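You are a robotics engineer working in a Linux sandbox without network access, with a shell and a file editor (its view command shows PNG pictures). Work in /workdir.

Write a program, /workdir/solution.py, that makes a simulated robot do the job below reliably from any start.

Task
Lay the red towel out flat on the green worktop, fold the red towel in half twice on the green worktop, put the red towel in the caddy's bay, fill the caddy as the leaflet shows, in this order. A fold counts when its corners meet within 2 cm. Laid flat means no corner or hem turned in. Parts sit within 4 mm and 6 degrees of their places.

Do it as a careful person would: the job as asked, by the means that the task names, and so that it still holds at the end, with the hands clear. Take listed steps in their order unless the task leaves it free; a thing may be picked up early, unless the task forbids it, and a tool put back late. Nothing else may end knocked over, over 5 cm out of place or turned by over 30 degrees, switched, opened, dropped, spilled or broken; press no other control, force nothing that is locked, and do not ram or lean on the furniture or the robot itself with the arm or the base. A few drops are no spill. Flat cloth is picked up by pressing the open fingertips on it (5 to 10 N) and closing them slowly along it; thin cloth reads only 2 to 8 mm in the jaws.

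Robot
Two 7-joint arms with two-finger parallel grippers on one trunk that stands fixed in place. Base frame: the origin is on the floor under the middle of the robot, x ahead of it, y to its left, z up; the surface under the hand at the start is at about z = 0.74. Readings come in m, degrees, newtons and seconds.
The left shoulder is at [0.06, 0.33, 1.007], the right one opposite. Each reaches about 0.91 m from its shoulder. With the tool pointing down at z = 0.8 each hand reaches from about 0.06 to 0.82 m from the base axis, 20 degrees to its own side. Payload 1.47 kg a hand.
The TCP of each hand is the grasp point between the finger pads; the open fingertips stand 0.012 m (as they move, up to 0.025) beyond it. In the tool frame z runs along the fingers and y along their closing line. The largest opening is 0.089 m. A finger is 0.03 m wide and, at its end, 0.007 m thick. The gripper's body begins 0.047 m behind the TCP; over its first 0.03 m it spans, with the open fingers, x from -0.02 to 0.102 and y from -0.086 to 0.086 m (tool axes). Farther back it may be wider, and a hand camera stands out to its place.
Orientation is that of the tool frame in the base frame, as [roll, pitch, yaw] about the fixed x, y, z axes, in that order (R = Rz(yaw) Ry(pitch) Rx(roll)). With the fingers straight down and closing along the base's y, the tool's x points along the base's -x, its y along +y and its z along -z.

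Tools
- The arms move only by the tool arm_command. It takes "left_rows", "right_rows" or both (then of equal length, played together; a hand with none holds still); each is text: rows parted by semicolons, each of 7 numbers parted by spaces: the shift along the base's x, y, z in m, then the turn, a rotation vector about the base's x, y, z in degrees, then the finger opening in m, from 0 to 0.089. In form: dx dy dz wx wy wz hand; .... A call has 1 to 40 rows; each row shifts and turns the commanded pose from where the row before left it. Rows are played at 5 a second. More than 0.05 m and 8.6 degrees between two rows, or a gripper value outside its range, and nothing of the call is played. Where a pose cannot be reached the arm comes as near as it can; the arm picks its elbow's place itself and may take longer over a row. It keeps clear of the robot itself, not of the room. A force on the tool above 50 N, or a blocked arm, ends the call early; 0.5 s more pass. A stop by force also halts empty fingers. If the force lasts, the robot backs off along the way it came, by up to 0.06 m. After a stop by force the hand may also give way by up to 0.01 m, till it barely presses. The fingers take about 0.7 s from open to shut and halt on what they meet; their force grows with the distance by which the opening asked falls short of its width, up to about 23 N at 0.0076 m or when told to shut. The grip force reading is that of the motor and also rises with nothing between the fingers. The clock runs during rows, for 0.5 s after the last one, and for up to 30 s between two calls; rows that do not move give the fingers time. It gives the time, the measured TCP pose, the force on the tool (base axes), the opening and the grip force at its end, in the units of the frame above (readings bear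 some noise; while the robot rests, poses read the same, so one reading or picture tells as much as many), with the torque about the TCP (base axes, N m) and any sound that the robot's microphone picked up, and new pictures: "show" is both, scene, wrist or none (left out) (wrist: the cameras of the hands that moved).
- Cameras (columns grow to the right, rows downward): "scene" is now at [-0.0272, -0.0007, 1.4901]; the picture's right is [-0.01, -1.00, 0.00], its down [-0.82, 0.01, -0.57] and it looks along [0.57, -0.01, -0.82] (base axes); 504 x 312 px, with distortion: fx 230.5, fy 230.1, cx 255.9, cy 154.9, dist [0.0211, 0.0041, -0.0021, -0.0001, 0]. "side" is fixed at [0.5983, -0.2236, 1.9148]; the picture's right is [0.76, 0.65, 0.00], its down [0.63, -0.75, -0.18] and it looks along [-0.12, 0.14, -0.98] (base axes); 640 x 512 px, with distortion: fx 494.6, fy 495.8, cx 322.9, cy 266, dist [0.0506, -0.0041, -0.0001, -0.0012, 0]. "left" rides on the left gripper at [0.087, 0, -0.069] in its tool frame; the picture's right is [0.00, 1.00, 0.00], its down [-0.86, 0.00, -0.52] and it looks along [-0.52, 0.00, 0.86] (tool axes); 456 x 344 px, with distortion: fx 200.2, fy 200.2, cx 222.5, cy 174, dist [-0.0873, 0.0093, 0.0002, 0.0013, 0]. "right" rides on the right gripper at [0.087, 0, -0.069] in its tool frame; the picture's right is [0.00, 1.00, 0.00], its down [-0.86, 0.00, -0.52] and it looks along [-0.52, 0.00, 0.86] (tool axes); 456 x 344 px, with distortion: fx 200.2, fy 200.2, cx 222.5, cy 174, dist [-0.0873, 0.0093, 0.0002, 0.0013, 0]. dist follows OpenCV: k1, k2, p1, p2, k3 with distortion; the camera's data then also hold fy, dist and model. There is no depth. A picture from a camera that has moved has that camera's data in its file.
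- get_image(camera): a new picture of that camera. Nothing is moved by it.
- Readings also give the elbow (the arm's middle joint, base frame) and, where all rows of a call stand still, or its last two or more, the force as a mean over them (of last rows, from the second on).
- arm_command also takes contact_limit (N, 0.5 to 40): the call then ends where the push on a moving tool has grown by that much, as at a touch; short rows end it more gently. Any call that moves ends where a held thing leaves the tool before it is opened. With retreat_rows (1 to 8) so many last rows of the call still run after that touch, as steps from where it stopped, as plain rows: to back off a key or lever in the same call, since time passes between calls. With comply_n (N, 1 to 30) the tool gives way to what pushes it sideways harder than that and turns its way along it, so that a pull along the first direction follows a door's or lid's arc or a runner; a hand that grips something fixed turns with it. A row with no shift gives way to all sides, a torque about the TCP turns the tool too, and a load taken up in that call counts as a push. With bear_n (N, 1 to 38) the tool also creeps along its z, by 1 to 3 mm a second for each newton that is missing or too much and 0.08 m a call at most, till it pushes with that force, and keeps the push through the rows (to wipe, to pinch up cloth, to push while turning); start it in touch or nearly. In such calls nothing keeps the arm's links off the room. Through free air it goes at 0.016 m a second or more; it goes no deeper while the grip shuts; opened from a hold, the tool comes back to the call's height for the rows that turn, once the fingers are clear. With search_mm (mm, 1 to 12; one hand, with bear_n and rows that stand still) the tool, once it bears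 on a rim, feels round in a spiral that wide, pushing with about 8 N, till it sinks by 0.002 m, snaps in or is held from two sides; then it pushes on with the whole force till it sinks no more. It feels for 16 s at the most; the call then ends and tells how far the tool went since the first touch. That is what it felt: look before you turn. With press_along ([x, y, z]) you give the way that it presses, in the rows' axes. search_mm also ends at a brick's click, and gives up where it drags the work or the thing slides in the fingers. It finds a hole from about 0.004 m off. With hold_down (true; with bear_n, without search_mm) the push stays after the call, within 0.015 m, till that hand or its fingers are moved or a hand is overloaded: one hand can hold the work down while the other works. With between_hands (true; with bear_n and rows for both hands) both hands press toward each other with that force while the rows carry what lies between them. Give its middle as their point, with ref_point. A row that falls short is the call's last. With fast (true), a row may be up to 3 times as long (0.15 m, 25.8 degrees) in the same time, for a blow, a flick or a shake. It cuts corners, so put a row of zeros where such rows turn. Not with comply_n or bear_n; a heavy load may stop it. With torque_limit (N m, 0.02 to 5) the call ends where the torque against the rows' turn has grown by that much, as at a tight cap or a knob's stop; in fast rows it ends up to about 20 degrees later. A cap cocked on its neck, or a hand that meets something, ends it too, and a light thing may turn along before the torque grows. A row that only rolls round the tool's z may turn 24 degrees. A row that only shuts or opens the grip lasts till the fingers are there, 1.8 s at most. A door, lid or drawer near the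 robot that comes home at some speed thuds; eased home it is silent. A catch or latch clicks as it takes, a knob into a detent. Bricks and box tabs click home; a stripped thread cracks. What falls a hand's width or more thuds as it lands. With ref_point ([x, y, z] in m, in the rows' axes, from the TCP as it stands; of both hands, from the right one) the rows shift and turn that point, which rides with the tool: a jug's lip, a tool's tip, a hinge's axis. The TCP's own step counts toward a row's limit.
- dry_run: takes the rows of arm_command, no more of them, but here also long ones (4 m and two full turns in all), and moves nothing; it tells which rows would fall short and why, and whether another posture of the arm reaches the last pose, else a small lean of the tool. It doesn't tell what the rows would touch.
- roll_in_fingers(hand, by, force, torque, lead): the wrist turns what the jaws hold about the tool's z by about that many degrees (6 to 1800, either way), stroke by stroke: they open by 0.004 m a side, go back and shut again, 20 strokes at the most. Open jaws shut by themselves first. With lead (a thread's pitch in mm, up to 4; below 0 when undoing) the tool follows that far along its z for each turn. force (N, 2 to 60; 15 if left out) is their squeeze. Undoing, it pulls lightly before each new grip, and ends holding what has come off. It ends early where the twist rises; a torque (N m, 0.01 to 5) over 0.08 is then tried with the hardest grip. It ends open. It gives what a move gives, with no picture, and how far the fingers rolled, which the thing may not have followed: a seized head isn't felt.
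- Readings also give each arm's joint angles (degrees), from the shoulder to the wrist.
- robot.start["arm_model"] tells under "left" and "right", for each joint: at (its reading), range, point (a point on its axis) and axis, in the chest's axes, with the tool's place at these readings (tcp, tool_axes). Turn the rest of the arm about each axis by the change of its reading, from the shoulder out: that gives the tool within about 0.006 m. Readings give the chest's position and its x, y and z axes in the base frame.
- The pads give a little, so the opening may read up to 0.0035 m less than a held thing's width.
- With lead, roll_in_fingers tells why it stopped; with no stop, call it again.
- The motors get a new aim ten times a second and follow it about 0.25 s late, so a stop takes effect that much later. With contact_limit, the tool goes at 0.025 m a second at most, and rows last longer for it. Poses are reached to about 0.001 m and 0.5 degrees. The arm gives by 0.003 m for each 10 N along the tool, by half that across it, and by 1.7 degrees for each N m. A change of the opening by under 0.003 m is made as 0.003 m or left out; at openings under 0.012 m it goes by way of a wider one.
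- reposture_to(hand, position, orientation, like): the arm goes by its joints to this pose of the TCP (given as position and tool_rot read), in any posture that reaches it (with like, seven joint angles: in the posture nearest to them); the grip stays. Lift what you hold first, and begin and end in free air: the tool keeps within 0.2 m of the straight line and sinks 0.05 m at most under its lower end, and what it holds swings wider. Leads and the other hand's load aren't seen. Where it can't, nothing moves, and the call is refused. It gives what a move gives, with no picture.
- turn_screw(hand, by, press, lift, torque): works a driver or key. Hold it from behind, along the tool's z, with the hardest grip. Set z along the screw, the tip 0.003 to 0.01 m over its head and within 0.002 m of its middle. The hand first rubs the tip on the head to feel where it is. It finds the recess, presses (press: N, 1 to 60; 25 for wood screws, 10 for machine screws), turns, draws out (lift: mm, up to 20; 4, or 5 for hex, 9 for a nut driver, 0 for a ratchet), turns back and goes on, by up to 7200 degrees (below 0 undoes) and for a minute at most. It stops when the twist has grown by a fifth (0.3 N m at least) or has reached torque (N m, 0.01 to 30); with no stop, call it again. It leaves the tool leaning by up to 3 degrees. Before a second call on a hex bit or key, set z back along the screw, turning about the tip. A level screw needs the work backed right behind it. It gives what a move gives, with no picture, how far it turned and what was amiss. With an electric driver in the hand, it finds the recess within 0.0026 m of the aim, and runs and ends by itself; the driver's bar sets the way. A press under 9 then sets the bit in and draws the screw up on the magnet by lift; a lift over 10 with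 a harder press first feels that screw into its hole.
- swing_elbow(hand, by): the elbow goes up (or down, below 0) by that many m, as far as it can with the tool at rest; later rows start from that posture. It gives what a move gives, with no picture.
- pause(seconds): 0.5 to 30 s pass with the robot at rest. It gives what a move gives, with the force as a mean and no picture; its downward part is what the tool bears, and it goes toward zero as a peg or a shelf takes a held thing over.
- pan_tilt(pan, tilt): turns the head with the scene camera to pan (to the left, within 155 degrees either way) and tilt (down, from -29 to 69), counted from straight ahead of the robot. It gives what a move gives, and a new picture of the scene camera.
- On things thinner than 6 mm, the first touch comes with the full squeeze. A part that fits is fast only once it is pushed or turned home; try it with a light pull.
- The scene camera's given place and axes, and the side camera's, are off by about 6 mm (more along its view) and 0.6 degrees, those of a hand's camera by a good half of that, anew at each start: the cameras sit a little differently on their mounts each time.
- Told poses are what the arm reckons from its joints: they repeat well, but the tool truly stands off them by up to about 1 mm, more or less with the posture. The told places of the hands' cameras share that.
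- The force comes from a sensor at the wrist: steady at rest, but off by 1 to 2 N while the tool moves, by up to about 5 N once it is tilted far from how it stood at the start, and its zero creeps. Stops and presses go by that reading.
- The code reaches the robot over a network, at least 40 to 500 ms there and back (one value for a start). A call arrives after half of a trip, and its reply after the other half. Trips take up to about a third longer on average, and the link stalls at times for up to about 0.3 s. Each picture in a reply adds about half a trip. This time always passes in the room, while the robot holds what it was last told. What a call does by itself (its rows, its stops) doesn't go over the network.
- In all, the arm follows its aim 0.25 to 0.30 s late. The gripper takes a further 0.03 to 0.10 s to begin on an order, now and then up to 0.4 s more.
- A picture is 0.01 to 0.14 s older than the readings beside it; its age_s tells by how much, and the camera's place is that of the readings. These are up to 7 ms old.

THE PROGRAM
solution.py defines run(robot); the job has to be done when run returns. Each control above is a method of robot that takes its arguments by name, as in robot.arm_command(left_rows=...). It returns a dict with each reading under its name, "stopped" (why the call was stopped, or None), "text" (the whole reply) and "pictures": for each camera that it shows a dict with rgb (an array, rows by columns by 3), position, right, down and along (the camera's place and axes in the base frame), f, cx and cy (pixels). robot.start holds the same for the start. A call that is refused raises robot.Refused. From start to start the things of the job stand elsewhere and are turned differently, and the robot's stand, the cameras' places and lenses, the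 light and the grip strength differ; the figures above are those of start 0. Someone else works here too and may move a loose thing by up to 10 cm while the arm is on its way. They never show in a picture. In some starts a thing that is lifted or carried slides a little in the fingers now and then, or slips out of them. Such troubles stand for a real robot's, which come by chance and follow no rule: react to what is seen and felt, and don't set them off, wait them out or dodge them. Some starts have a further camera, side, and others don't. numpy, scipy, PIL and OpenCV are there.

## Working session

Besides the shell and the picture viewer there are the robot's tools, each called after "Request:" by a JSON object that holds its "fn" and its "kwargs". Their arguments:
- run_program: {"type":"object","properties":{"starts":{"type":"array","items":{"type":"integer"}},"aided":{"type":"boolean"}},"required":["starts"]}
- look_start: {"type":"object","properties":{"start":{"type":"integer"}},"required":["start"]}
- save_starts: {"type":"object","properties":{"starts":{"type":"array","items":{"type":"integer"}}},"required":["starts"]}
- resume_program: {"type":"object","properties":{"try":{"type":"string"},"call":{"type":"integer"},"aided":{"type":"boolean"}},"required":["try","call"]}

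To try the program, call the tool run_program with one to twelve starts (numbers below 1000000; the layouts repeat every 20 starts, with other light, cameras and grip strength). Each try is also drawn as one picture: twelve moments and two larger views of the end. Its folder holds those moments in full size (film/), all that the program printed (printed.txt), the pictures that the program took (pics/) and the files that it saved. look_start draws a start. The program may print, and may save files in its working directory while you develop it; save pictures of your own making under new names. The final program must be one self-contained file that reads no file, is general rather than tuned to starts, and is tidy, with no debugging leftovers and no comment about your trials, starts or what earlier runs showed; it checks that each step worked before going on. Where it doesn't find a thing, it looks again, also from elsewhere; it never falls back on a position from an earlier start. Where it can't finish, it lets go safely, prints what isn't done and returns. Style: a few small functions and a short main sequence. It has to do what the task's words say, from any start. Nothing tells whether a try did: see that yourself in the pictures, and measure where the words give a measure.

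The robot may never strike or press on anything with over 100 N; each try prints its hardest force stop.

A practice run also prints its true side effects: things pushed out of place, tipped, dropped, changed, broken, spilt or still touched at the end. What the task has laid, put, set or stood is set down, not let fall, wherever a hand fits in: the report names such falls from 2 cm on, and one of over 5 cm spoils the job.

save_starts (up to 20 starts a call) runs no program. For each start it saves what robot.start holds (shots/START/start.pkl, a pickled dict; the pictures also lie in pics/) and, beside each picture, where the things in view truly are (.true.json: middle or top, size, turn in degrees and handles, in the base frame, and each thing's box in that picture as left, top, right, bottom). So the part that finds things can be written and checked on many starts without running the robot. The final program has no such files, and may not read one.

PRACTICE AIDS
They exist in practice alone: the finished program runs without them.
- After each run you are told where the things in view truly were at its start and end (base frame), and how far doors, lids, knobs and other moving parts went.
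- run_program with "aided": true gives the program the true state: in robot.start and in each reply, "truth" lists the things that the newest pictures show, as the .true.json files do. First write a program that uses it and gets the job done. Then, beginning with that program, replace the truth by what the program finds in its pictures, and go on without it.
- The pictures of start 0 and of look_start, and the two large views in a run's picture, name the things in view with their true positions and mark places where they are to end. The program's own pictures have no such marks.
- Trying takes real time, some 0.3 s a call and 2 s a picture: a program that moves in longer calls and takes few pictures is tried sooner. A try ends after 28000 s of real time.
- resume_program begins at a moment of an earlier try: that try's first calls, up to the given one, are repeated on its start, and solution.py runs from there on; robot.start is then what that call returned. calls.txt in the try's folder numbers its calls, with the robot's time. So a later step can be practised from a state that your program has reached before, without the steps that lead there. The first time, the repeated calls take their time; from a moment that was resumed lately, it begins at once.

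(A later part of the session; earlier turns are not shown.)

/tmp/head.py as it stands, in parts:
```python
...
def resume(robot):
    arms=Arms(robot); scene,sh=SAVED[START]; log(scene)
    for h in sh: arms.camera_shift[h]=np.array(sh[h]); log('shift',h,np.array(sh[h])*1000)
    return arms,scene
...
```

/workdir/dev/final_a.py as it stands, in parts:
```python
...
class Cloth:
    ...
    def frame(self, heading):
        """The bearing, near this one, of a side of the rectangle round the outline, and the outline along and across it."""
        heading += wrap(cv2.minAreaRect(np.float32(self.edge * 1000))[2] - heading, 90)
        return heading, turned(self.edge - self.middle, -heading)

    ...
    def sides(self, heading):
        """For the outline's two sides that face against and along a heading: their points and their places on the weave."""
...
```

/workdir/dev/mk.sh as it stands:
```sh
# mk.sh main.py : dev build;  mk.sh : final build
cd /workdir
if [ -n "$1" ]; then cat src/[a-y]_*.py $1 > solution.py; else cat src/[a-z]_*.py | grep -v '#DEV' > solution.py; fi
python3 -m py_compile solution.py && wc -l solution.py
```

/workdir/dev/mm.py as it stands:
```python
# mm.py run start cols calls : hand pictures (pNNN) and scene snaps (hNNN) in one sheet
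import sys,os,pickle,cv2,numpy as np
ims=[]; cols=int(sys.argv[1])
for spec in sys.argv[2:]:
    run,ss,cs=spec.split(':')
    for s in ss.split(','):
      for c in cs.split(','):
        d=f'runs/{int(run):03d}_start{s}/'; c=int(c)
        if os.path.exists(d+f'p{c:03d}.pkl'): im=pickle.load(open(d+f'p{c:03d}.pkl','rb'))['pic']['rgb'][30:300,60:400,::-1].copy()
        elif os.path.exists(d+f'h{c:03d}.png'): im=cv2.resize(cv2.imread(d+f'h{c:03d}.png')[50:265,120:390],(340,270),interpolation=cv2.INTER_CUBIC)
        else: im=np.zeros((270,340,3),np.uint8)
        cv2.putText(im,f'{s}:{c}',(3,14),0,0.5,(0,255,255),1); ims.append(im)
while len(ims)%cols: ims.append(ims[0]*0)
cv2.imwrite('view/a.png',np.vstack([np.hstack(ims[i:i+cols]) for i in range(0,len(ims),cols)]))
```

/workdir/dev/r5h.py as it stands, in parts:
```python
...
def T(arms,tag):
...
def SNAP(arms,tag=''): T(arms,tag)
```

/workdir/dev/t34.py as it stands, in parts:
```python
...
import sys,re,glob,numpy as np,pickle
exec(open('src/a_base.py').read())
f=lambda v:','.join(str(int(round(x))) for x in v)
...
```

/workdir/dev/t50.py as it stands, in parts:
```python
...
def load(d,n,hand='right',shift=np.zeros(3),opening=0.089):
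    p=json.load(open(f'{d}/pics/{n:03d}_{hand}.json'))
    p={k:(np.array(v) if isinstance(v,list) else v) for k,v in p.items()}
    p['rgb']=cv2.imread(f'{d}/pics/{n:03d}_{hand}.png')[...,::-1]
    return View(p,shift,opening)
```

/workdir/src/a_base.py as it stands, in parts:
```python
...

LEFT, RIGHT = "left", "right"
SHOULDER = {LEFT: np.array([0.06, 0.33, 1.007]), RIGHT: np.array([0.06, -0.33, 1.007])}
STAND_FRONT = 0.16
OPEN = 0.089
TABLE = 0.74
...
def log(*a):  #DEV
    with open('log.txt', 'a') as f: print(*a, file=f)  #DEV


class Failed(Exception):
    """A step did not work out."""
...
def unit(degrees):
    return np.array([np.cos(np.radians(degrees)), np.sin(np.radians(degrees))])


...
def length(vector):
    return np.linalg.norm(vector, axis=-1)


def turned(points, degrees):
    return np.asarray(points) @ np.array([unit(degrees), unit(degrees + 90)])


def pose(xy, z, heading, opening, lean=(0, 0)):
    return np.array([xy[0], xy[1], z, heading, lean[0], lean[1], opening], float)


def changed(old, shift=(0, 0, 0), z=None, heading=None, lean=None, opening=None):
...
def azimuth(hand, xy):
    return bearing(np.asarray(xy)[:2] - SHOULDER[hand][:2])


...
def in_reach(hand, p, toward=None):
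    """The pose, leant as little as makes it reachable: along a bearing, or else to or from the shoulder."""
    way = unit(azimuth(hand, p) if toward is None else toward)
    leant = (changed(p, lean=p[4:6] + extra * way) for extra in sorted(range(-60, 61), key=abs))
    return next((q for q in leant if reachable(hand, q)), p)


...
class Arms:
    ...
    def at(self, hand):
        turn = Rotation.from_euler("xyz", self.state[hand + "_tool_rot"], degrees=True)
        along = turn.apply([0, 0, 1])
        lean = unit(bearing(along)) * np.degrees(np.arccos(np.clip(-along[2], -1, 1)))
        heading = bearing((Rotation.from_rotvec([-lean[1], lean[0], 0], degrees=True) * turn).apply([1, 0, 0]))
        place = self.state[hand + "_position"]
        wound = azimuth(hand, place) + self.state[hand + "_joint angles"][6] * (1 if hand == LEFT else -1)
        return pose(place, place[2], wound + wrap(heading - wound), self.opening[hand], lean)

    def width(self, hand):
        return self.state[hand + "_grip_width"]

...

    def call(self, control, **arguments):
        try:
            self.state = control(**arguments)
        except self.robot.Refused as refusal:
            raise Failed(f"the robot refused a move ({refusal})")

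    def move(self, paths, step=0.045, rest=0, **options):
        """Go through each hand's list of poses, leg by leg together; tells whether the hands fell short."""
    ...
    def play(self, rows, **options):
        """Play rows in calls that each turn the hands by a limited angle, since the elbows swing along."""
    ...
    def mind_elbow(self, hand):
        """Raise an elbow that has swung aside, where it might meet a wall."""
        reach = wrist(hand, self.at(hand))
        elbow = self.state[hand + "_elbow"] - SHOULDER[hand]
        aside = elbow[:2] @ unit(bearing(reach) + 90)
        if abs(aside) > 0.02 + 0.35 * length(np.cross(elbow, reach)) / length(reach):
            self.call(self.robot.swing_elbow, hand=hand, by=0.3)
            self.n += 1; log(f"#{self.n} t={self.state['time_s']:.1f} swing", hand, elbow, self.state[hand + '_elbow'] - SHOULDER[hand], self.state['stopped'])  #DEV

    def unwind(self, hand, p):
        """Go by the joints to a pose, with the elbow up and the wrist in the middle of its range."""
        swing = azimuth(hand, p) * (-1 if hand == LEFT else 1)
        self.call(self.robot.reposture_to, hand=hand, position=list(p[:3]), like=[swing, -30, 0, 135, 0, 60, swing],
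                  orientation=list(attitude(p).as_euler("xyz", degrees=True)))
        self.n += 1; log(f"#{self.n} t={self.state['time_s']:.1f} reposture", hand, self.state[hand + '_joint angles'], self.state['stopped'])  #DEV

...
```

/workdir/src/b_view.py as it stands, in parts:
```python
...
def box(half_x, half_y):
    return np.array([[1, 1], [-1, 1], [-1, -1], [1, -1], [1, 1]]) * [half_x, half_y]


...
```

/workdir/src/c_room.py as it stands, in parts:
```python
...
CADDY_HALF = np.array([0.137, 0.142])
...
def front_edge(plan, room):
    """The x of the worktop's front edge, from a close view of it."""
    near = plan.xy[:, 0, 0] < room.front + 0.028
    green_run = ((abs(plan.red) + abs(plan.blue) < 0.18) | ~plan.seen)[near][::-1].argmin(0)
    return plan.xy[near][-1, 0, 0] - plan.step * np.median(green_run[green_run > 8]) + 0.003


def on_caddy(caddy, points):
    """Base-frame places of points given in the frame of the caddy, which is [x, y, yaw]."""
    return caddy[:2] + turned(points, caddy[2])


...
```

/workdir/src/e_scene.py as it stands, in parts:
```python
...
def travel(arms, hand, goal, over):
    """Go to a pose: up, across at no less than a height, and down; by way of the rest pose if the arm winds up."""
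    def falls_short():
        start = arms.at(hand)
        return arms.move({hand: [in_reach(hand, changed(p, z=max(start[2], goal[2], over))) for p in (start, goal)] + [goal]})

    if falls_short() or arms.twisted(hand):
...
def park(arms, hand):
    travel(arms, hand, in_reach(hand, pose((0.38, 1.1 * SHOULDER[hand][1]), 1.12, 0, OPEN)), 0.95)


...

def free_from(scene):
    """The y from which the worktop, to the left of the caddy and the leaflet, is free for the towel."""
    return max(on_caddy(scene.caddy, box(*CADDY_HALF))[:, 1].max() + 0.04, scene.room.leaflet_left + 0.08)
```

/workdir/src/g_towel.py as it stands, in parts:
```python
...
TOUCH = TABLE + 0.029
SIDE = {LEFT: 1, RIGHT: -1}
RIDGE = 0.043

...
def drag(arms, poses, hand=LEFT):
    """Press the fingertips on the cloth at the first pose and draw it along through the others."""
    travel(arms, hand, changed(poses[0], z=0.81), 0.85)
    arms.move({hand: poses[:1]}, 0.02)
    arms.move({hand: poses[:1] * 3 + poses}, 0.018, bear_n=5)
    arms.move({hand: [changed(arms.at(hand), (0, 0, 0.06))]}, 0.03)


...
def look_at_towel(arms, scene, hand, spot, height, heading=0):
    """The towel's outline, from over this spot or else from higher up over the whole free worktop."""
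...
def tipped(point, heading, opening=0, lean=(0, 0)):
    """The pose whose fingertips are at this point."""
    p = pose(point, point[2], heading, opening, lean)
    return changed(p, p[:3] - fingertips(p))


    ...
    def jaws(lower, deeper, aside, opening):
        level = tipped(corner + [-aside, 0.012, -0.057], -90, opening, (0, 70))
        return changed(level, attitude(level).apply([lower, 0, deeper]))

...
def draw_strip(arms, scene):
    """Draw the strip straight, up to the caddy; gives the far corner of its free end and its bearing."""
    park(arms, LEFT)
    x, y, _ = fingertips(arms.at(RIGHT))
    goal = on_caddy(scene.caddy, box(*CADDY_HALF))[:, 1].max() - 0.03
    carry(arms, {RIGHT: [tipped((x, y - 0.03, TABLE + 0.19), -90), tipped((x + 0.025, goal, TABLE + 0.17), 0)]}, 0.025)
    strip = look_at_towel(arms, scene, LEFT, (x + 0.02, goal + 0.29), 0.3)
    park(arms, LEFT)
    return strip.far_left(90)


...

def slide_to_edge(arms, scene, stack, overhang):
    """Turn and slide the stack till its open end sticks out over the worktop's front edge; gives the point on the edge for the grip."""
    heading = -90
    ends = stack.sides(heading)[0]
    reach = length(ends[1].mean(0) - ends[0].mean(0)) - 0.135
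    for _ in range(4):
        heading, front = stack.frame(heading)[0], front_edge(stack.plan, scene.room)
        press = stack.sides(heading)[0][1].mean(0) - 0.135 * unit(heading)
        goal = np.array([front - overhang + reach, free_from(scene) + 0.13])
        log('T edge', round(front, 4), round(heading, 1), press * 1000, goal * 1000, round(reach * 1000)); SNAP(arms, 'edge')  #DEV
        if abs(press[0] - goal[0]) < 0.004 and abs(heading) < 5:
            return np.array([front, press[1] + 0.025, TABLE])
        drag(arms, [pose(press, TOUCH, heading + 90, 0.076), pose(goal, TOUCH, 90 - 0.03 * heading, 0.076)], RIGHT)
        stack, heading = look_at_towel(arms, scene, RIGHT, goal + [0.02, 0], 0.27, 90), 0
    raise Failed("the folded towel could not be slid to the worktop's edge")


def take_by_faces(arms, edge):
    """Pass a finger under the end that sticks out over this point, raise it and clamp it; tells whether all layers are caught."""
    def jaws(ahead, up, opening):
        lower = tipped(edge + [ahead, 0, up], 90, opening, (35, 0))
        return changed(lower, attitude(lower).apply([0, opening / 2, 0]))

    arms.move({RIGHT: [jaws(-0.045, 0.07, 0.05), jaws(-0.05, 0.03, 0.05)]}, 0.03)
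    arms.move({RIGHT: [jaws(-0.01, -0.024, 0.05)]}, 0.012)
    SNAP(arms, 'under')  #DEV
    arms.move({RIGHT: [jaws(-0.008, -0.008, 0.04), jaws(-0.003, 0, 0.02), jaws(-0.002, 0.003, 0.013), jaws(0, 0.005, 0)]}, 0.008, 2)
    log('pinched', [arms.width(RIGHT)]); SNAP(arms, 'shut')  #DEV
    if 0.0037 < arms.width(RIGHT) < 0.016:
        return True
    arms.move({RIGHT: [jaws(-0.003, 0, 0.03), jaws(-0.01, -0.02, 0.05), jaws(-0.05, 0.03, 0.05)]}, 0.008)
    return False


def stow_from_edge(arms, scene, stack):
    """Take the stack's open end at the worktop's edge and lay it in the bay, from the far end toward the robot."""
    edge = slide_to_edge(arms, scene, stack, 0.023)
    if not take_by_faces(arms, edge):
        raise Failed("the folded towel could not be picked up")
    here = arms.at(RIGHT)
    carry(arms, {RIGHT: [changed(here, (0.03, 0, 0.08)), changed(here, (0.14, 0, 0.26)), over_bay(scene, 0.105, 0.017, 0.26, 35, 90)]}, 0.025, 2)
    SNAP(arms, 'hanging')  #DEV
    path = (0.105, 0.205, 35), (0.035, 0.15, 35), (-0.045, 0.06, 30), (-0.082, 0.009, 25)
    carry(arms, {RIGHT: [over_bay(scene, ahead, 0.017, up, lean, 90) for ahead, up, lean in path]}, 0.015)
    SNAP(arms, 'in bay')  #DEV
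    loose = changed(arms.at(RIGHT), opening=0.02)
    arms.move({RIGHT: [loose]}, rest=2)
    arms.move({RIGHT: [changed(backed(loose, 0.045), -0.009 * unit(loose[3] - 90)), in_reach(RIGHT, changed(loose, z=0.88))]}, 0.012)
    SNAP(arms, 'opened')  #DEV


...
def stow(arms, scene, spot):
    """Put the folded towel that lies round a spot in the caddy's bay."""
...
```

```bash
cd /workdir; python3 dev/t41.py 73 | cut -c1-220; sed -n 80,108p runs/073_start213/log.txt | cut -c1-220; grep -n -B3 -A2 '^#84 ' runs/073_start210/log.txt | cut -c1-220;  grep -n -B3 -A2 '^#41 ' runs/073_start212/log.txt | cut -c1-220
```

```text
073 201 c1 sh -5,-4  F1 -5,-1 |-4,-3  taken 5,-16,-51    4,-20,-56    L -5,-1  > -5,-1  | rel -8,-5,14   5,-6,10    | stack 4,1     -4,-1   4,-3    10
073 202 c1 sh -5,-7  F1 -3,-1 |-5,-3  taken 11,-18,-52   10,-19,-52   L -2,-2  > -3,-2  | rel -12,3,4    -6,-1,4    | stack 3,1     -10,3   -3,-1   13
073 203 c1 sh -34,-35 F1 -3,-3 |0,-5   taken 7,-17,-53    5,-20,-53    L -2,-2  > -2,-2  | rel -8,3,5     0,-2,7     | stack 2,2     -6,3    2,-2    9
073 206 c3 sh -11,-7 F1 -3,-1 |-1,-1  taken 12,-12,-52   6,-17,-52    L -2,-2  > -3,-1  | rel -1,2,3     3,-4,5     | stack 3,1     -1,2    3,-4    7
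073 208 c3 sh 0,-1   F1 -6,0  |-3,2   taken 12,-15,-53   10,-14,-55   L -6,0   > -6,1   | rel 1,-2,3     7,-12,3    | stack 6,0     1,-2    7,-12   14
073 210 c3 sh 0,0    F1 -5,0  |-2,-1  taken 10,-14,-56   4,-19,-57    L -4,0   > -4,1   | rel 0,-1,3     7,-10,3    | stack 4,-1    0,-1    7,-10   13
073 211 c1 sh -7,-5  F1 -3,-3 |-5,-3  taken 2,-8,-56     0,-15,-52    L -3,-3  > -3,-2  | rel -6,-5,6    -3,-12,5   | stack 3,2     -6,-5   -3,-10  14
073 212 c3 sh -9,-6  F1 -4,1  |-3,1   taken 12,-14,-52   7,-14,-55    L -3,1   > -3,2   | rel 2,-10,3    8,-14,6    | stack 3,-1    2,-8    6,-11   14
073 213 c3 sh 4,0    F1 -5,-1 |-3,1   taken 9,-17,-52    7,-13,-57    L -5,-1  > -5,0   | rel 1,4,3      14,-22,8   | stack 5,1     1,4     14,-21  28
073 214 c1 sh -9,-13 F1 -7,-4 |-8,-4  taken 2,-22,-53    -1,-30,-47   L -6,-3  > -6,-3  | rel 0,6,3      6,0,3      | stack 6,3     1,6     7,-1    9
073 215 c1 sh 2,-4   F1 -4,-5 |-5,-3  taken 14,-13,-51   9,-18,-52    L -3,-5  > -4,-4  | rel -8,3,3     -4,-1,3    | stack 4,5     -4,3    0,-1    8
073 218 c1 sh -14,-14 F1 -4,-2 |-4,-4  taken 10,-16,-55   9,-22,-53    L -4,-2  > -5,-2  | rel -6,0,3     3,-3,4     | stack 4,3     -2,0    7,-3    9
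#66 t=152.8 (1.8) R [ 0.472 -0.028  0.879] [-90   0  70] F[-0.7, 0.7, 0.5] w0.0024 j[ 11  16   3 132  90  65  34] 
pinched [0.0024, 0.0024]
#67 t=154.3 (1.5) L [0.472 0.043 0.934] [ 90   0 -45] F[1.2, 0.6, 0.5] w0.0304 j[ 27   1  -6 130  62  49  68] 
#68 t=155.9 (1.6) L [0.472 0.107 0.998] [ 90   0 -45] F[1.1, 0.6, 0.4] w0.0304 j[ 21  -8 -10 130  52  60  73] 
#69 look right [[479, -41, 822], [481, -45, 827], [518, 308, 742], [513, 307, 741]] 0.37
#70 t=161.2 (5.3) L [0.38  0.363 1.12 ] [0 0 0] F[0.3, -0.4, -0.3] w0.0889 j[ 25 -32 -21 119 -11  92   7] 
#71 t=166.1 (4.9) R [ 0.498 -0.14   0.933] [0 0 0] F[0.0, 0.1, 0.0] w0.0024 j[ 18   4   5 118   0  58  24] 
#72 t=169.0 (2.9) L [0.409 0.15  0.945] [ 0 20  0] F[0.7, -0.2, 0.6] w0.0889 j[ 27 -25   4 151 -14  38  41] 
#73 look left [[559, -141, 927], [551, -129, 932], [541, 167, 742], [536, 167, 741]] 0.37
#74 t=172.3 (3.3) L [0.38  0.363 1.12 ] [0 0 0] F[0.5, -0.5, -0.3] w0.0889 j[ 24 -32 -21 119 -11  91   6] 
corner [544.853 168.442] 88.34289906020066 [-126.545 -199.628]
#75 t=178.2 (5.9) R [0.491 0.111 0.782] [-2  0  0] F[0.3, -0.1, 0.5] w0.0024 j[37 41 10 90 -9 49 53] 
#76 look right [[550, 102, 774], [545, 118, 778], [540, 167, 742], [535, 166, 741]] 0.26
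landing [52. 60.] [-6.249  1.956]
#77 t=179.8 (1.6) R [0.492 0.118 0.781] [-2  0  0] F[0.0, 0.0, -0.2] w0.0203 j[38 42 10 88 -9 50 53] 
#78 t=182.0 (2.2) R [0.492 0.156 0.812] [-2  0  0] F[0.1, 0.0, -0.3] w0.0203 j[41 45 10 78 -9 58 55] 
#79 snap [[549, 144, 749], [536, 170, 744], [540, 167, 742], [535, 166, 741]] released
#80 t=185.1 (3.1) R [0.533 0.156 0.777] [-1  0  0] F[0.2, -0.3, -0.2] w0.0 j[40 55 10 66 -9 59 51] 
#81 t=186.6 (1.5) R [0.533 0.156 0.77 ] [-1  0  0] F[-0.2, 0.2, 0.0] w0.0 j[40 55 10 67 -9 58 51] 
#82 t=188.0 (1.4) R [0.532 0.157 0.844] [-2  0  0] F[-0.2, -0.1, -0.6] w0.0 j[40 50 10 64 -8 67 52] 
#83 t=192.1 (4.1) R [ 0.445 -0.284  1.065] [ 0 20  0] F[0.2, 0.2, 0.4] w0.0889 j[ 18 -34  -8 138 -10  57  15] 
#84 look right [[549, 145, 747], [536, 170, 744], [540, 167, 742], [535, 166, 741]] 0.26
caddy match 0.8577295
#85 t=196.2 (4.1) R [0.386 0.071 0.916] [ 0 20  0] F[-0.3, -0.1, -0.2] w0.0889 j[ 26   6  30 123 -29  44  76] 
#86 look right [[549, 145, 747], [536, 170, 744], [540, 167, 742], [535, 166, 741]] 0.26
stack [158.004 226.924]
T edge 0.378 -92.3 [467.754  86.394] [442.401  61.125] 87
#87 snap [[549, 145, 747], [536, 170, 744], [540, 167, 742], [535, 166, 741]] edge
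#88 t=199.9 (3.7) R [0.468 0.086 0.809] [-2  0  0] F[0.1, 0.4, -0.3] w0.0756 j[ 24  35  25  99 -19  50  60] 
93-#81 t=199.1 (1.1) L [0.352 0.334 0.774] [-57   0   0] F[0.0, -0.2, -0.4] w0.0 j[ 42 -12 -48 164 -22  25 -42] 
94-#82 t=204.6 (5.5) L [0.535 0.03  0.765] [0 0 0] F[-1.1, 1.3, 5.1] w0.0 j[ 60  38 -31 105  27  44  15] 
95-#83 t=205.7 (1.1) L [0.534 0.031 0.824] [0 0 0] F[-0.2, -0.3, -0.6] w0.0 j[ 62  31 -33 105  22  50  18] 
96:#84 t=209.3 (3.6) L [0.429 0.271 1.144] [ 0 20  0] F[0.2, -0.3, 0.1] w0.0888 j[ 60 -43 -30 124 -32  79  36] 
97-#85 look left [[376, -32, 741], [670, -44, 742], [669, 391, 741], [381, 396, 741]] 0.97
98-laid
44-#38 t=100.0 (1.3) L [0.389 0.346 0.774] [-30   0   0] F[-0.3, 0.4, -0.1] w0.0 j[ 44  -3 -48 158  -6  24 -29] 
45-#39 t=104.7 (4.7) L [0.488 0.087 0.766] [0 0 0] F[-0.5, 1.5, 4.3] w0.0 j[ 59  26 -29 123  22  36  14] 
46-#40 t=105.9 (1.2) L [0.487 0.089 0.824] [0 0 0] F[-0.3, 0.2, 0.1] w0.0 j[ 62  18 -33 123  14  42  19] 
47:#41 t=109.8 (3.9) L [0.381 0.326 1.145] [ 0 20  0] F[-0.4, 0.2, 0.2] w0.0889 j[ 53 -55 -26 129 -32  85  32] 
48-#42 look left [[364, 122, 741], [631, 55, 742], [625, 488, 741], [337, 492, 741]] 0.96
49-laid
```

```bash
cd /workdir; python3 dev/mm.py 4 73:213:69,76,79,86 73:212:146 73:210:145 73:208:119 73:203:94 >/dev/null; python3 -c "
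import cv2
a=cv2.imread('view/a.png'); cv2.imwrite('view/a.png',cv2.resize(a,None,fx=1.4,fy=1.4,interpolation=cv2.INTER_CUBIC))"
```

```text
(no output)
```

View /workdir/view/a.png

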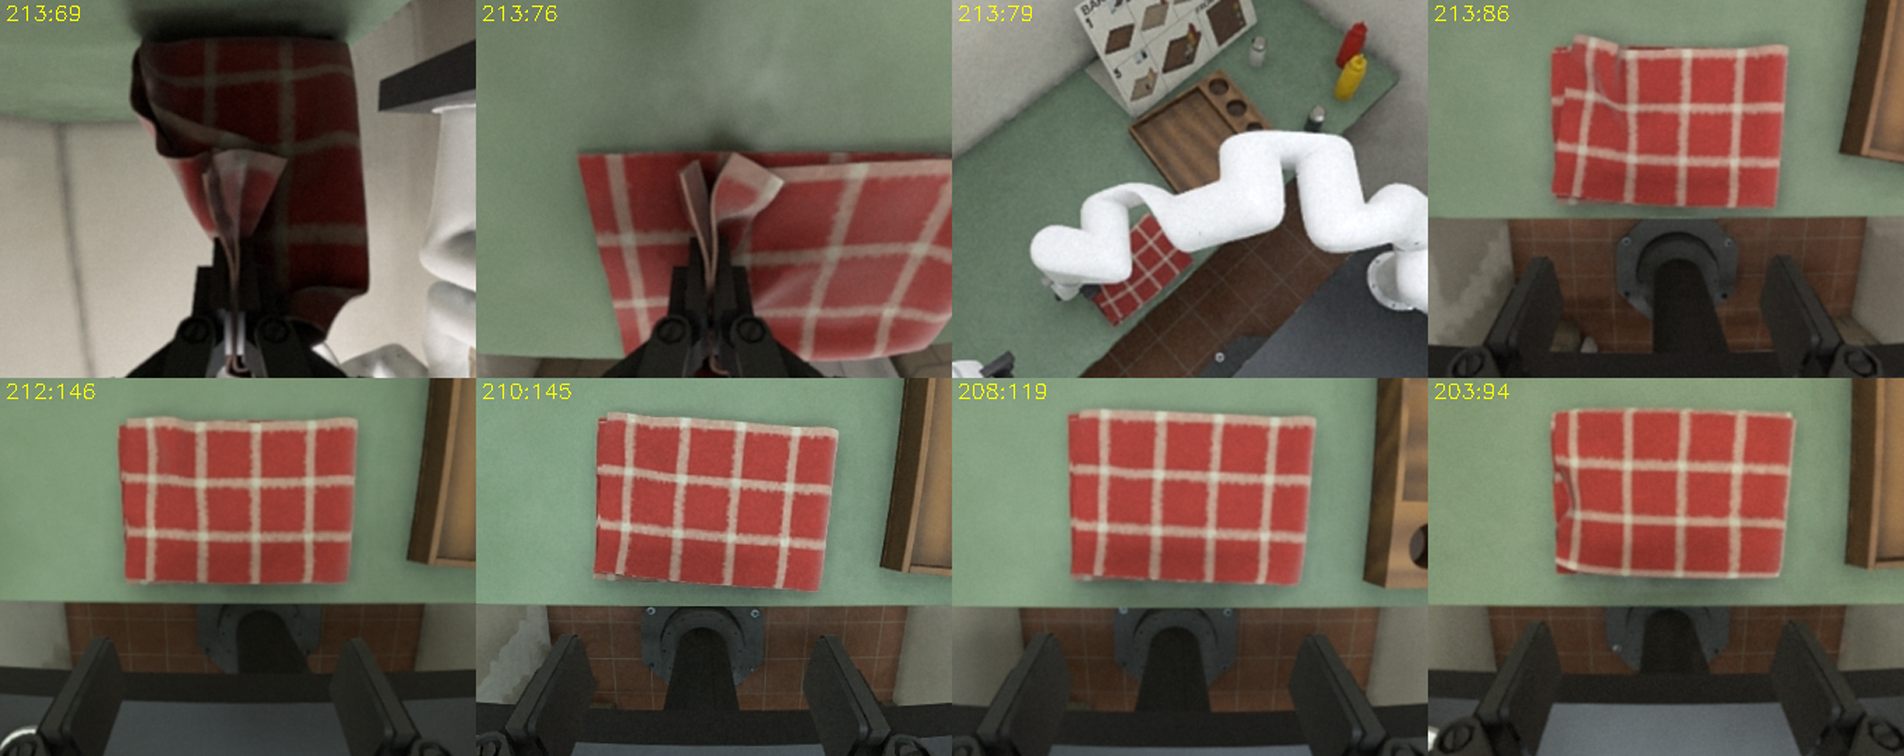

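```bash
cd /workdir; ls shots | head -30; for s in 4 7 9; do python3 - <<E
import json,glob
f=sorted(glob.glob('shots/$s/pics/*.true.json')+glob.glob('shots/$s/*.true.json'))
print(f)
d=json.load(open(f[0])); print([ (t['name'],t.get('top') or t.get('middle'),t.get('size')) for t in (d if isinstance(d,list) else d['things']) if 'work' in t['name'] or 'caddy' in t['name']])
E
done
```

```text
0
1
10
11
12
13
14
15
16
17
18
19
2
3
4
5
6
7
8
9
['shots/4/pics/000_left.true.json', 'shots/4/pics/000_right.true.json', 'shots/4/pics/000_scene.true.json', 'shots/4/pics/000_side.true.json']
[('green worktop', [0.46, 0.0, 0.74], [1.37, 0.56]), ("caddy's bay", [0.352, -0.199, 0.746], [0.192, 0.27]), ('barbecue caddy', None, [0.274, 0.284, 0.034])]
['shots/7/pics/000_left.true.json', 'shots/7/pics/000_right.true.json', 'shots/7/pics/000_scene.true.json', 'shots/7/pics/000_side.true.json']
[('green worktop', [0.46, 0.05, 0.74], [1.37, 0.56]), ("caddy's bay", [0.34, -0.209, 0.746], [0.192, 0.27]), ('barbecue caddy', None, [0.274, 0.284, 0.034])]
['shots/9/pics/000_left.true.json', 'shots/9/pics/000_right.true.json', 'shots/9/pics/000_scene.true.json', 'shots/9/pics/000_side.true.json']
[('green worktop', [0.46, -0.1, 0.74], [1.37, 0.56]), ("caddy's bay", [0.345, -0.265, 0.746], [0.192, 0.27]), ('barbecue caddy', None, [0.274, 0.284, 0.034])]
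```

```bash
cd /workdir; python3 -c "
import cv2,numpy as np
a=[cv2.imread(f'shots/{s}/pics/000_side.png') for s in (4,9)]
cv2.imwrite('view/a.png',cv2.resize(np.hstack(a),None,fx=1.4,fy=1.4))"
```

```text
(no output)
```

View /workdir/view/a.png

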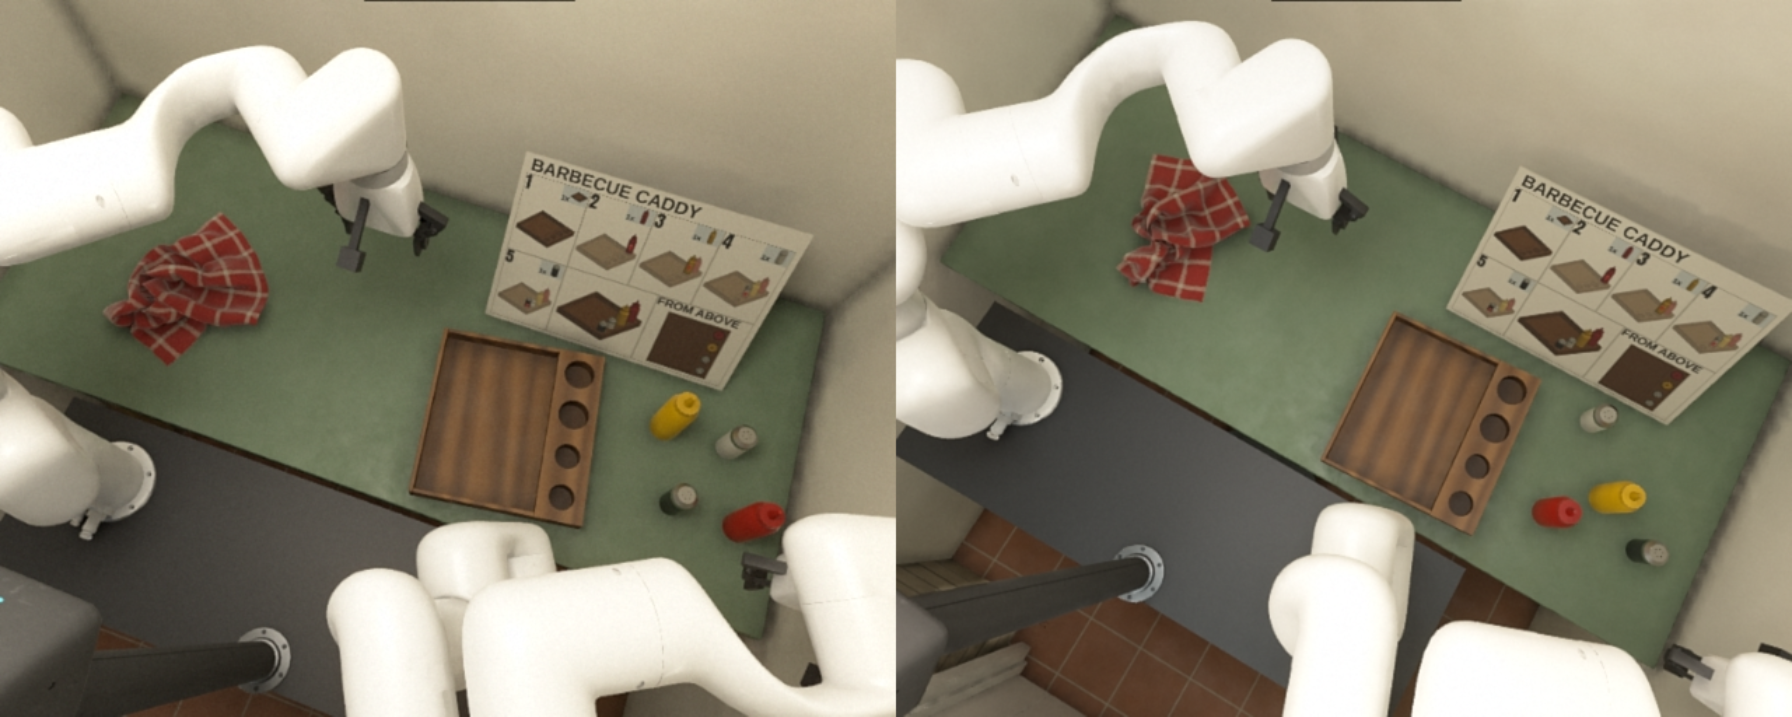

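```bash
cd /workdir
python3 - <<'E'
import re
def sub(f,a,b):
    s=open(f).read(); assert s.count(a)==1,(f,a,s.count(a)); open(f,'w').write(s.replace(a,b))
sub('src/a_base.py','''    def call(self, control''','''    def lags(self, hand, p):
        """Whether the shoulder points so far inward of a pose that the elbow would swing out on the way there."""
        return self.state[hand + "_joint angles"][0] + SIDE[hand] * azimuth(hand, p) > 42

    def call(self, control''')
sub('src/a_base.py','''LEFT, RIGHT = "left", "right"
''','''LEFT, RIGHT = "left", "right"
SIDE = {LEFT: 1, RIGHT: -1}
''')
sub('src/g_towel.py','''SIDE = {LEFT: 1, RIGHT: -1}
''','')
sub('src/a_base.py','''[6] * (1 if hand == LEFT else -1)''','''[6] * SIDE[hand]''')
sub('src/a_base.py','''swing = azimuth(hand, p) * (-1 if hand == LEFT else 1)''','''swing = -SIDE[hand] * azimuth(hand, p)''')
sub('src/a_base.py','''            self.call(self.robot.swing_elbow, hand=hand, by=0.3)
            self.n += 1; log(f"#{self.n} t={self.state['time_s']:.1f} swing", hand, elbow, self.state[hand + '_elbow'] - SHOULDER[hand], self.state['stopped'])  #DEV
''','''            self.raise_elbow(hand)

    def raise_elbow(self, hand):
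        elbow = self.state[hand + "_elbow"] - SHOULDER[hand]  #DEV
        self.call(self.robot.swing_elbow, hand=hand, by=0.3)
        self.n += 1; log(f"#{self.n} t={self.state['time_s']:.1f} swing", hand, elbow, self.state[hand + '_elbow'] - SHOULDER[hand], self.state[hand + '_joint angles'], self.state['stopped'])  #DEV
''')
sub('src/e_scene.py','''        return arms.move({hand: [in_reach(hand, changed(p, z=max(start[2], goal[2], over))) for p in (start, goal)] + [goal]})
''','''        up, across = (in_reach(hand, changed(p, z=max(start[2], goal[2], over))) for p in (start, goal))
        lead = [up]
        for halt in np.linspace(up, across, 4)[1:3]:
            if arms.lags(hand, goal):
                arms.move({hand: lead + [halt]})
                arms.raise_elbow(hand)
                lead = []
        return arms.move({hand: lead + [across, goal]})
''')
sub('src/g_towel.py','''def slide_to_edge(arms, scene, stack, overhang):
    """Turn and slide the stack till its open end sticks out over the worktop's front edge; gives the point on the edge for the grip."""
    heading = -90
    ends = stack.sides(heading)[0]
    reach = length(ends[1].mean(0) - ends[0].mean(0)) - 0.135
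    for _ in range(4):
        heading, front = stack.frame(heading)[0], front_edge(stack.plan, scene.room)
        press = stack.sides(heading)[0][1].mean(0) - 0.135 * unit(heading)
        goal = np.array([front - overhang + reach, free_from(scene) + 0.13])
        log('T edge', round(front, 4), round(heading, 1), press * 1000, goal * 1000, round(reach * 1000)); SNAP(arms, 'edge')  #DEV
        if abs(press[0] - goal[0]) < 0.004 and abs(heading) < 5:
            return np.array([front, press[1] + 0.025, TABLE])
        drag(arms, [pose(press, TOUCH, heading + 90, 0.076), pose(goal, TOUCH, 90 - 0.03 * heading, 0.076)], RIGHT)
        stack, heading = look_at_towel(arms, scene, RIGHT, goal + [0.02, 0], 0.27, 90), 0
    raise Failed("the folded towel could not be slid to the worktop's edge")


''','')
sub('src/g_towel.py','''    arms.move({RIGHT: [jaws(-0.045, 0.07, 0.05), jaws(-0.05, 0.03, 0.05)]}, 0.03)
    arms.move({RIGHT: [jaws(-0.01, -0.024, 0.05)]}, 0.012)
''','''    arms.unwind(RIGHT, jaws(0, 0.13, 0.05))
    if arms.move({RIGHT: [jaws(-0.045, 0.07, 0.05), jaws(-0.05, 0.03, 0.05)]}, 0.03):
        return False
    arms.move({RIGHT: [jaws(-0.01, -0.024, 0.05)]}, 0.012)
''')
sub('src/g_towel.py','0.0037 < arms.width(RIGHT) < 0.016','0.0037 < arms.width(RIGHT) < 0.025')
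sub('src/g_towel.py','''def stow_from_edge(arms, scene, stack):
    """Take the stack's open end at the worktop's edge and lay it in the bay, from the far end toward the robot."""
    edge = slide_to_edge(arms, scene, stack, 0.023)
    if not take_by_faces(arms, edge):
        raise Failed("the folded towel could not be picked up")
''','''def take_at_edge(arms, scene, stack):
    """Turn and slide the stack till its open end sticks out over the worktop's front edge, and take it there."""
    heading, overhang, beside = -90, 0.023, caddy_left(scene) + 0.16
    ends = stack.sides(heading)[0]
    reach = length(ends[1].mean(0) - ends[0].mean(0)) - 0.135
    for attempt in range(8):
        heading, front = stack.frame(heading)[0], front_edge(stack.plan, scene.room)
        press = stack.sides(heading)[0][1].mean(0) - 0.135 * unit(heading)
        goal = np.array([front - overhang + reach, beside])
        log('T edge', round(front, 4), round(heading, 1), press * 1000, goal * 1000, round(reach * 1000)); SNAP(arms, 'edge')  #DEV
        if abs(press[0] - goal[0]) > 0.0035 + 0.0005 * attempt or abs(press[1] - goal[1]) > 0.015 or abs(heading) > 4 + attempt:
            drag(arms, [pose(press, TOUCH - 0.005, heading + 90, 0.076), pose(goal, TOUCH - 0.005, 90 - 0.03 * heading, 0.076)], RIGHT)
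        elif take_by_faces(arms, np.array([front, press[1] + 0.025, TABLE])):
            return
        else:
            overhang, beside = overhang + 0.003, beside - 0.02
        stack, heading = look_at_towel(arms, scene, RIGHT, goal + [0.02, 0], 0.27, 90), 0
    raise Failed("the folded towel could not be picked up")


def stow_from_edge(arms, scene, stack):
    """Take the stack's open end at the worktop's edge and lay it in the bay, from the far end toward the robot."""
    take_at_edge(arms, scene, stack)
''')
sub('src/e_scene.py','''def free_from(scene):''','''def caddy_left(scene):
    return on_caddy(scene.caddy, box(*CADDY_HALF))[:, 1].max()


def free_from(scene):''')
sub('src/e_scene.py','max(on_caddy(scene.caddy, box(*CADDY_HALF))[:, 1].max() + 0.04,','max(caddy_left(scene) + 0.04,')
sub('src/g_towel.py','goal = on_caddy(scene.caddy, box(*CADDY_HALF))[:, 1].max() - 0.03','goal = caddy_left(scene) - 0.03')
E
cat dev/go5.sh dev/r5h.py dev/r5m.py dev/see4.sh; grep -h Scene runs/073_start213/log.txt; grep shift runs/073_start213/log.txt; sed -n 80,84p runs/073_start213/calls.txt | cut -c1-150
```

```text
cd /workdir; cat dev/r5h.py dev/r5m.py > dev/r5.py; sh dev/mkr.sh ${1:-65} dev/r5.py
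import itertools
def T(arms,tag):
    r=arms.robot.get_image(camera='right'); arms.n+=1
    pickle.dump({'pic': r['pictures']['right']}, open(f'p{arms.n:03d}.pkl', 'wb'))
    t=[t for t in r['truth'] if t['name']=='red towel']
    if not t: r=arms.robot.get_image(camera='scene'); t=[t for t in r['truth'] if t['name']=='red towel']
    C=np.array(t[0]['own_corners']); p=arms.at(RIGHT)
    c=(C-[0,0,TABLE])*1000
    f=lambda v:','.join(str(int(round(x))) for x in v)
    log(f'T #{arms.n} {tag:8} w{arms.width(RIGHT)*1000:4.1f} tips {f((fingertips(p)-[0,0,TABLE])*1000):14}','  '.join(f'{f(x):12}' for x in c),'MAX',round(1000*max(length(a-b) for a,b in itertools.combinations(C,2))))
def SNAP(arms,tag=''): T(arms,tag)
def run(robot):
    arms,scene=resume(robot)
    stow_from_edge(arms,scene,Cloth(arms.look(RIGHT),scene))
    towel_in_bay(arms,scene); T(arms,'end')
cd /workdir; D=$(ls -d runs/* | tail -1); R=$(basename $D | cut -c1-3); S=${D##*start}; date; grep "^T\|FAIL" $D/log.txt; C=$(grep "^T #" $D/log.txt | sed 's/T #\([0-9]*\).*/\1/' | head -12 | tr '\n' ',' | sed 's/,$//'); python3 dev/mm.py 4 $((10#$R)):$S:$C
Scene(room=Room(front=np.float64(0.3680000000000002), right=np.float64(-0.7339999999999998), left=np.float64(0.6380000000000015), leaflet_foot=np.float64(0.7510000000000006), leaflet_left=np.float64(-0.18199999999999927)), caddy=array([  0.558,  -0.263, 262.849]), places=[])
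shift left [-2.714 -1.594 -3.814] 0.75180686
shift right [ 4.806 -2.356 -3.819] 0.71068835
80 185.1 s arm_command
81 186.6 s arm_command
82 188.0 s arm_command
83 192.1 s arm_command
84 192.3 s get_image
```

```bash
cd /workdir; cat dev/mkr.sh
```

```text
# mkr.sh run main.py : build with the scenes of an earlier run, for resume_program
python3 - "$1" > /tmp/head.py <<'P'
import sys,glob,re
print('SAVED={')
for d in sorted(glob.glob(f'runs/{int(sys.argv[1]):03d}_start*')):
    t=open(d+'/log.txt').read(); m=re.search(r'Scene\(.*?places=\[\]\)',t,re.S)
    if not m: continue
    sh={h:[float(x)/1000 for x in v.split()] for h,v in re.findall(r'shift (\w+) \[(.*?)\]',t)}
    print(d.split('start')[1],':(',' '.join(m[0].replace('array','np.array').split()),',',sh,'),')
print('''}
import re
TRY,START=map(int,re.findall(r'(\\d+)_start(\\d+)',os.getcwd())[0])
def resume(robot):
    arms=Arms(robot); scene,sh=SAVED[START]; log(scene)
    for h in sh: arms.camera_shift[h]=np.array(sh[h]); log('shift',h,np.array(sh[h])*1000)
    return arms,scene
def HANG(arms):
    r=arms.robot.get_image(camera='scene'); arms.n+=1
    cv2.imwrite(f'h{arms.n:03d}.png',r['pictures']['scene']['rgb'][...,::-1])''')
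P
cat /tmp/head.py "$2" > /tmp/main.py; sh dev/mk.sh /tmp/main.py
```

```bash
cd /workdir; sed -i "s/def T(arms,tag):/def T(arms,tag,H='right'):/; s/get_image(camera='right'); arms.n+=1/get_image(camera=H); arms.n+=1/; s/r\['pictures'\]\['right'\]/r['pictures'][H]/; s/p=arms.at(RIGHT)/p=arms.at(H)/" dev/r5h.py
cat > dev/r5m.py <<'E'
def run(robot):
    arms,scene=resume(robot)
    corner,heading=np.array([0.544853,0.168442]),88.34
    def at(across, along, z, turn):
        return tipped(np.append(corner + turned([across, along], heading + 90), TABLE + z), heading + turn)
    travel(arms,RIGHT,at(0.025,0.2,0.04,-180),0.84)
    travel(arms,LEFT,at(0.018,0.03,0.08,-90),0.9)
    T(arms,'before',LEFT)
    arms.move({RIGHT:[at(0.025,0.2,0.008,-180)]},0.015)
    arms.play({RIGHT:[[0]*7]*4},bear_n=8,hold_down=True)
    for force in (1.5,3,5):
        arms.move({LEFT:[at(0.018,0.03,0.008,-90)]},0.02)
        arms.play({LEFT:[[0]*7]*4},bear_n=force)
        T(arms,f'on{force}',LEFT)
        arms.move({LEFT:[changed(arms.at(LEFT),0.025*unit(heading))]},0.005,bear_n=force)
        T(arms,'stroked',LEFT)
        arms.move({LEFT:[changed(arms.at(LEFT),(0,0,0.07))]},0.02)
        T(arms,'lifted',LEFT)
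    arms.move({RIGHT:[changed(arms.at(RIGHT),(0,0,0.07))]},0.02)
    park(arms,LEFT)
    stow(arms,scene,corner + turned([0.075, 0.1], heading + 90)); T(arms,'end')
E
sh dev/go5.sh 73
```

```text
1581 solution.py
```

Request:
{"fn": "resume_program", "kwargs": {"try": "073_start213", "call": 82, "aided": true}}

```text
start 213: the program ran to its end; ended at 281 s after 56 calls; force stops 0; side effects: none; picture: runs/074_start213/film.png
truly, at the start (base frame, m): red towel middle [0.636, 0.329, 0.757], its own corners [[0.572, 0.376, 0.741], [0.568, 0.236, 0.741], [0.712, 0.213, 0.741], [0.807, 0.415, 0.741]], 35% lying open; green worktop top [0.66, -0.05, 0.74], turned 90.0 degrees; caddy's bay top [0.568, -0.23, 0.746], turned -97.0 degrees; barbecue caddy middle [0.564, -0.263, 0.757], turned -97.0 degrees; ketchup bottle middle [0.502, -0.673, 0.818], turned -18.0 degrees; mustard bottle middle [0.445, -0.602, 0.818], turned -175.0 degrees; salt pot middle [0.657, -0.513, 0.781], turned -95.0 degrees; pepper pot middle [0.431, -0.471, 0.781], turned -17.0 degrees; leaflet middle [0.834, -0.39, 0.873], turned -90.0 degrees
truly, at the end (base frame, m): red towel middle [0.568, -0.23, 0.749], its own corners [[0.473, -0.147, 0.751], [0.464, -0.155, 0.75], [0.467, -0.154, 0.748], [0.469, -0.157, 0.747]], 26% lying open; green worktop top [0.66, -0.05, 0.74], turned 90.0 degrees; caddy's bay top [0.568, -0.23, 0.746], turned -97.0 degrees; barbecue caddy middle [0.564, -0.263, 0.757], turned -97.0 degrees; ketchup bottle middle [0.502, -0.673, 0.818], turned -18.0 degrees; mustard bottle middle [0.445, -0.602, 0.818], turned -175.0 degrees; salt pot middle [0.657, -0.513, 0.781], turned -95.0 degrees; pepper pot middle [0.431, -0.471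, 0.781], turned -17.0 degrees; leaflet middle [0.834, -0.39, 0.873], turned -90.0 degrees
```

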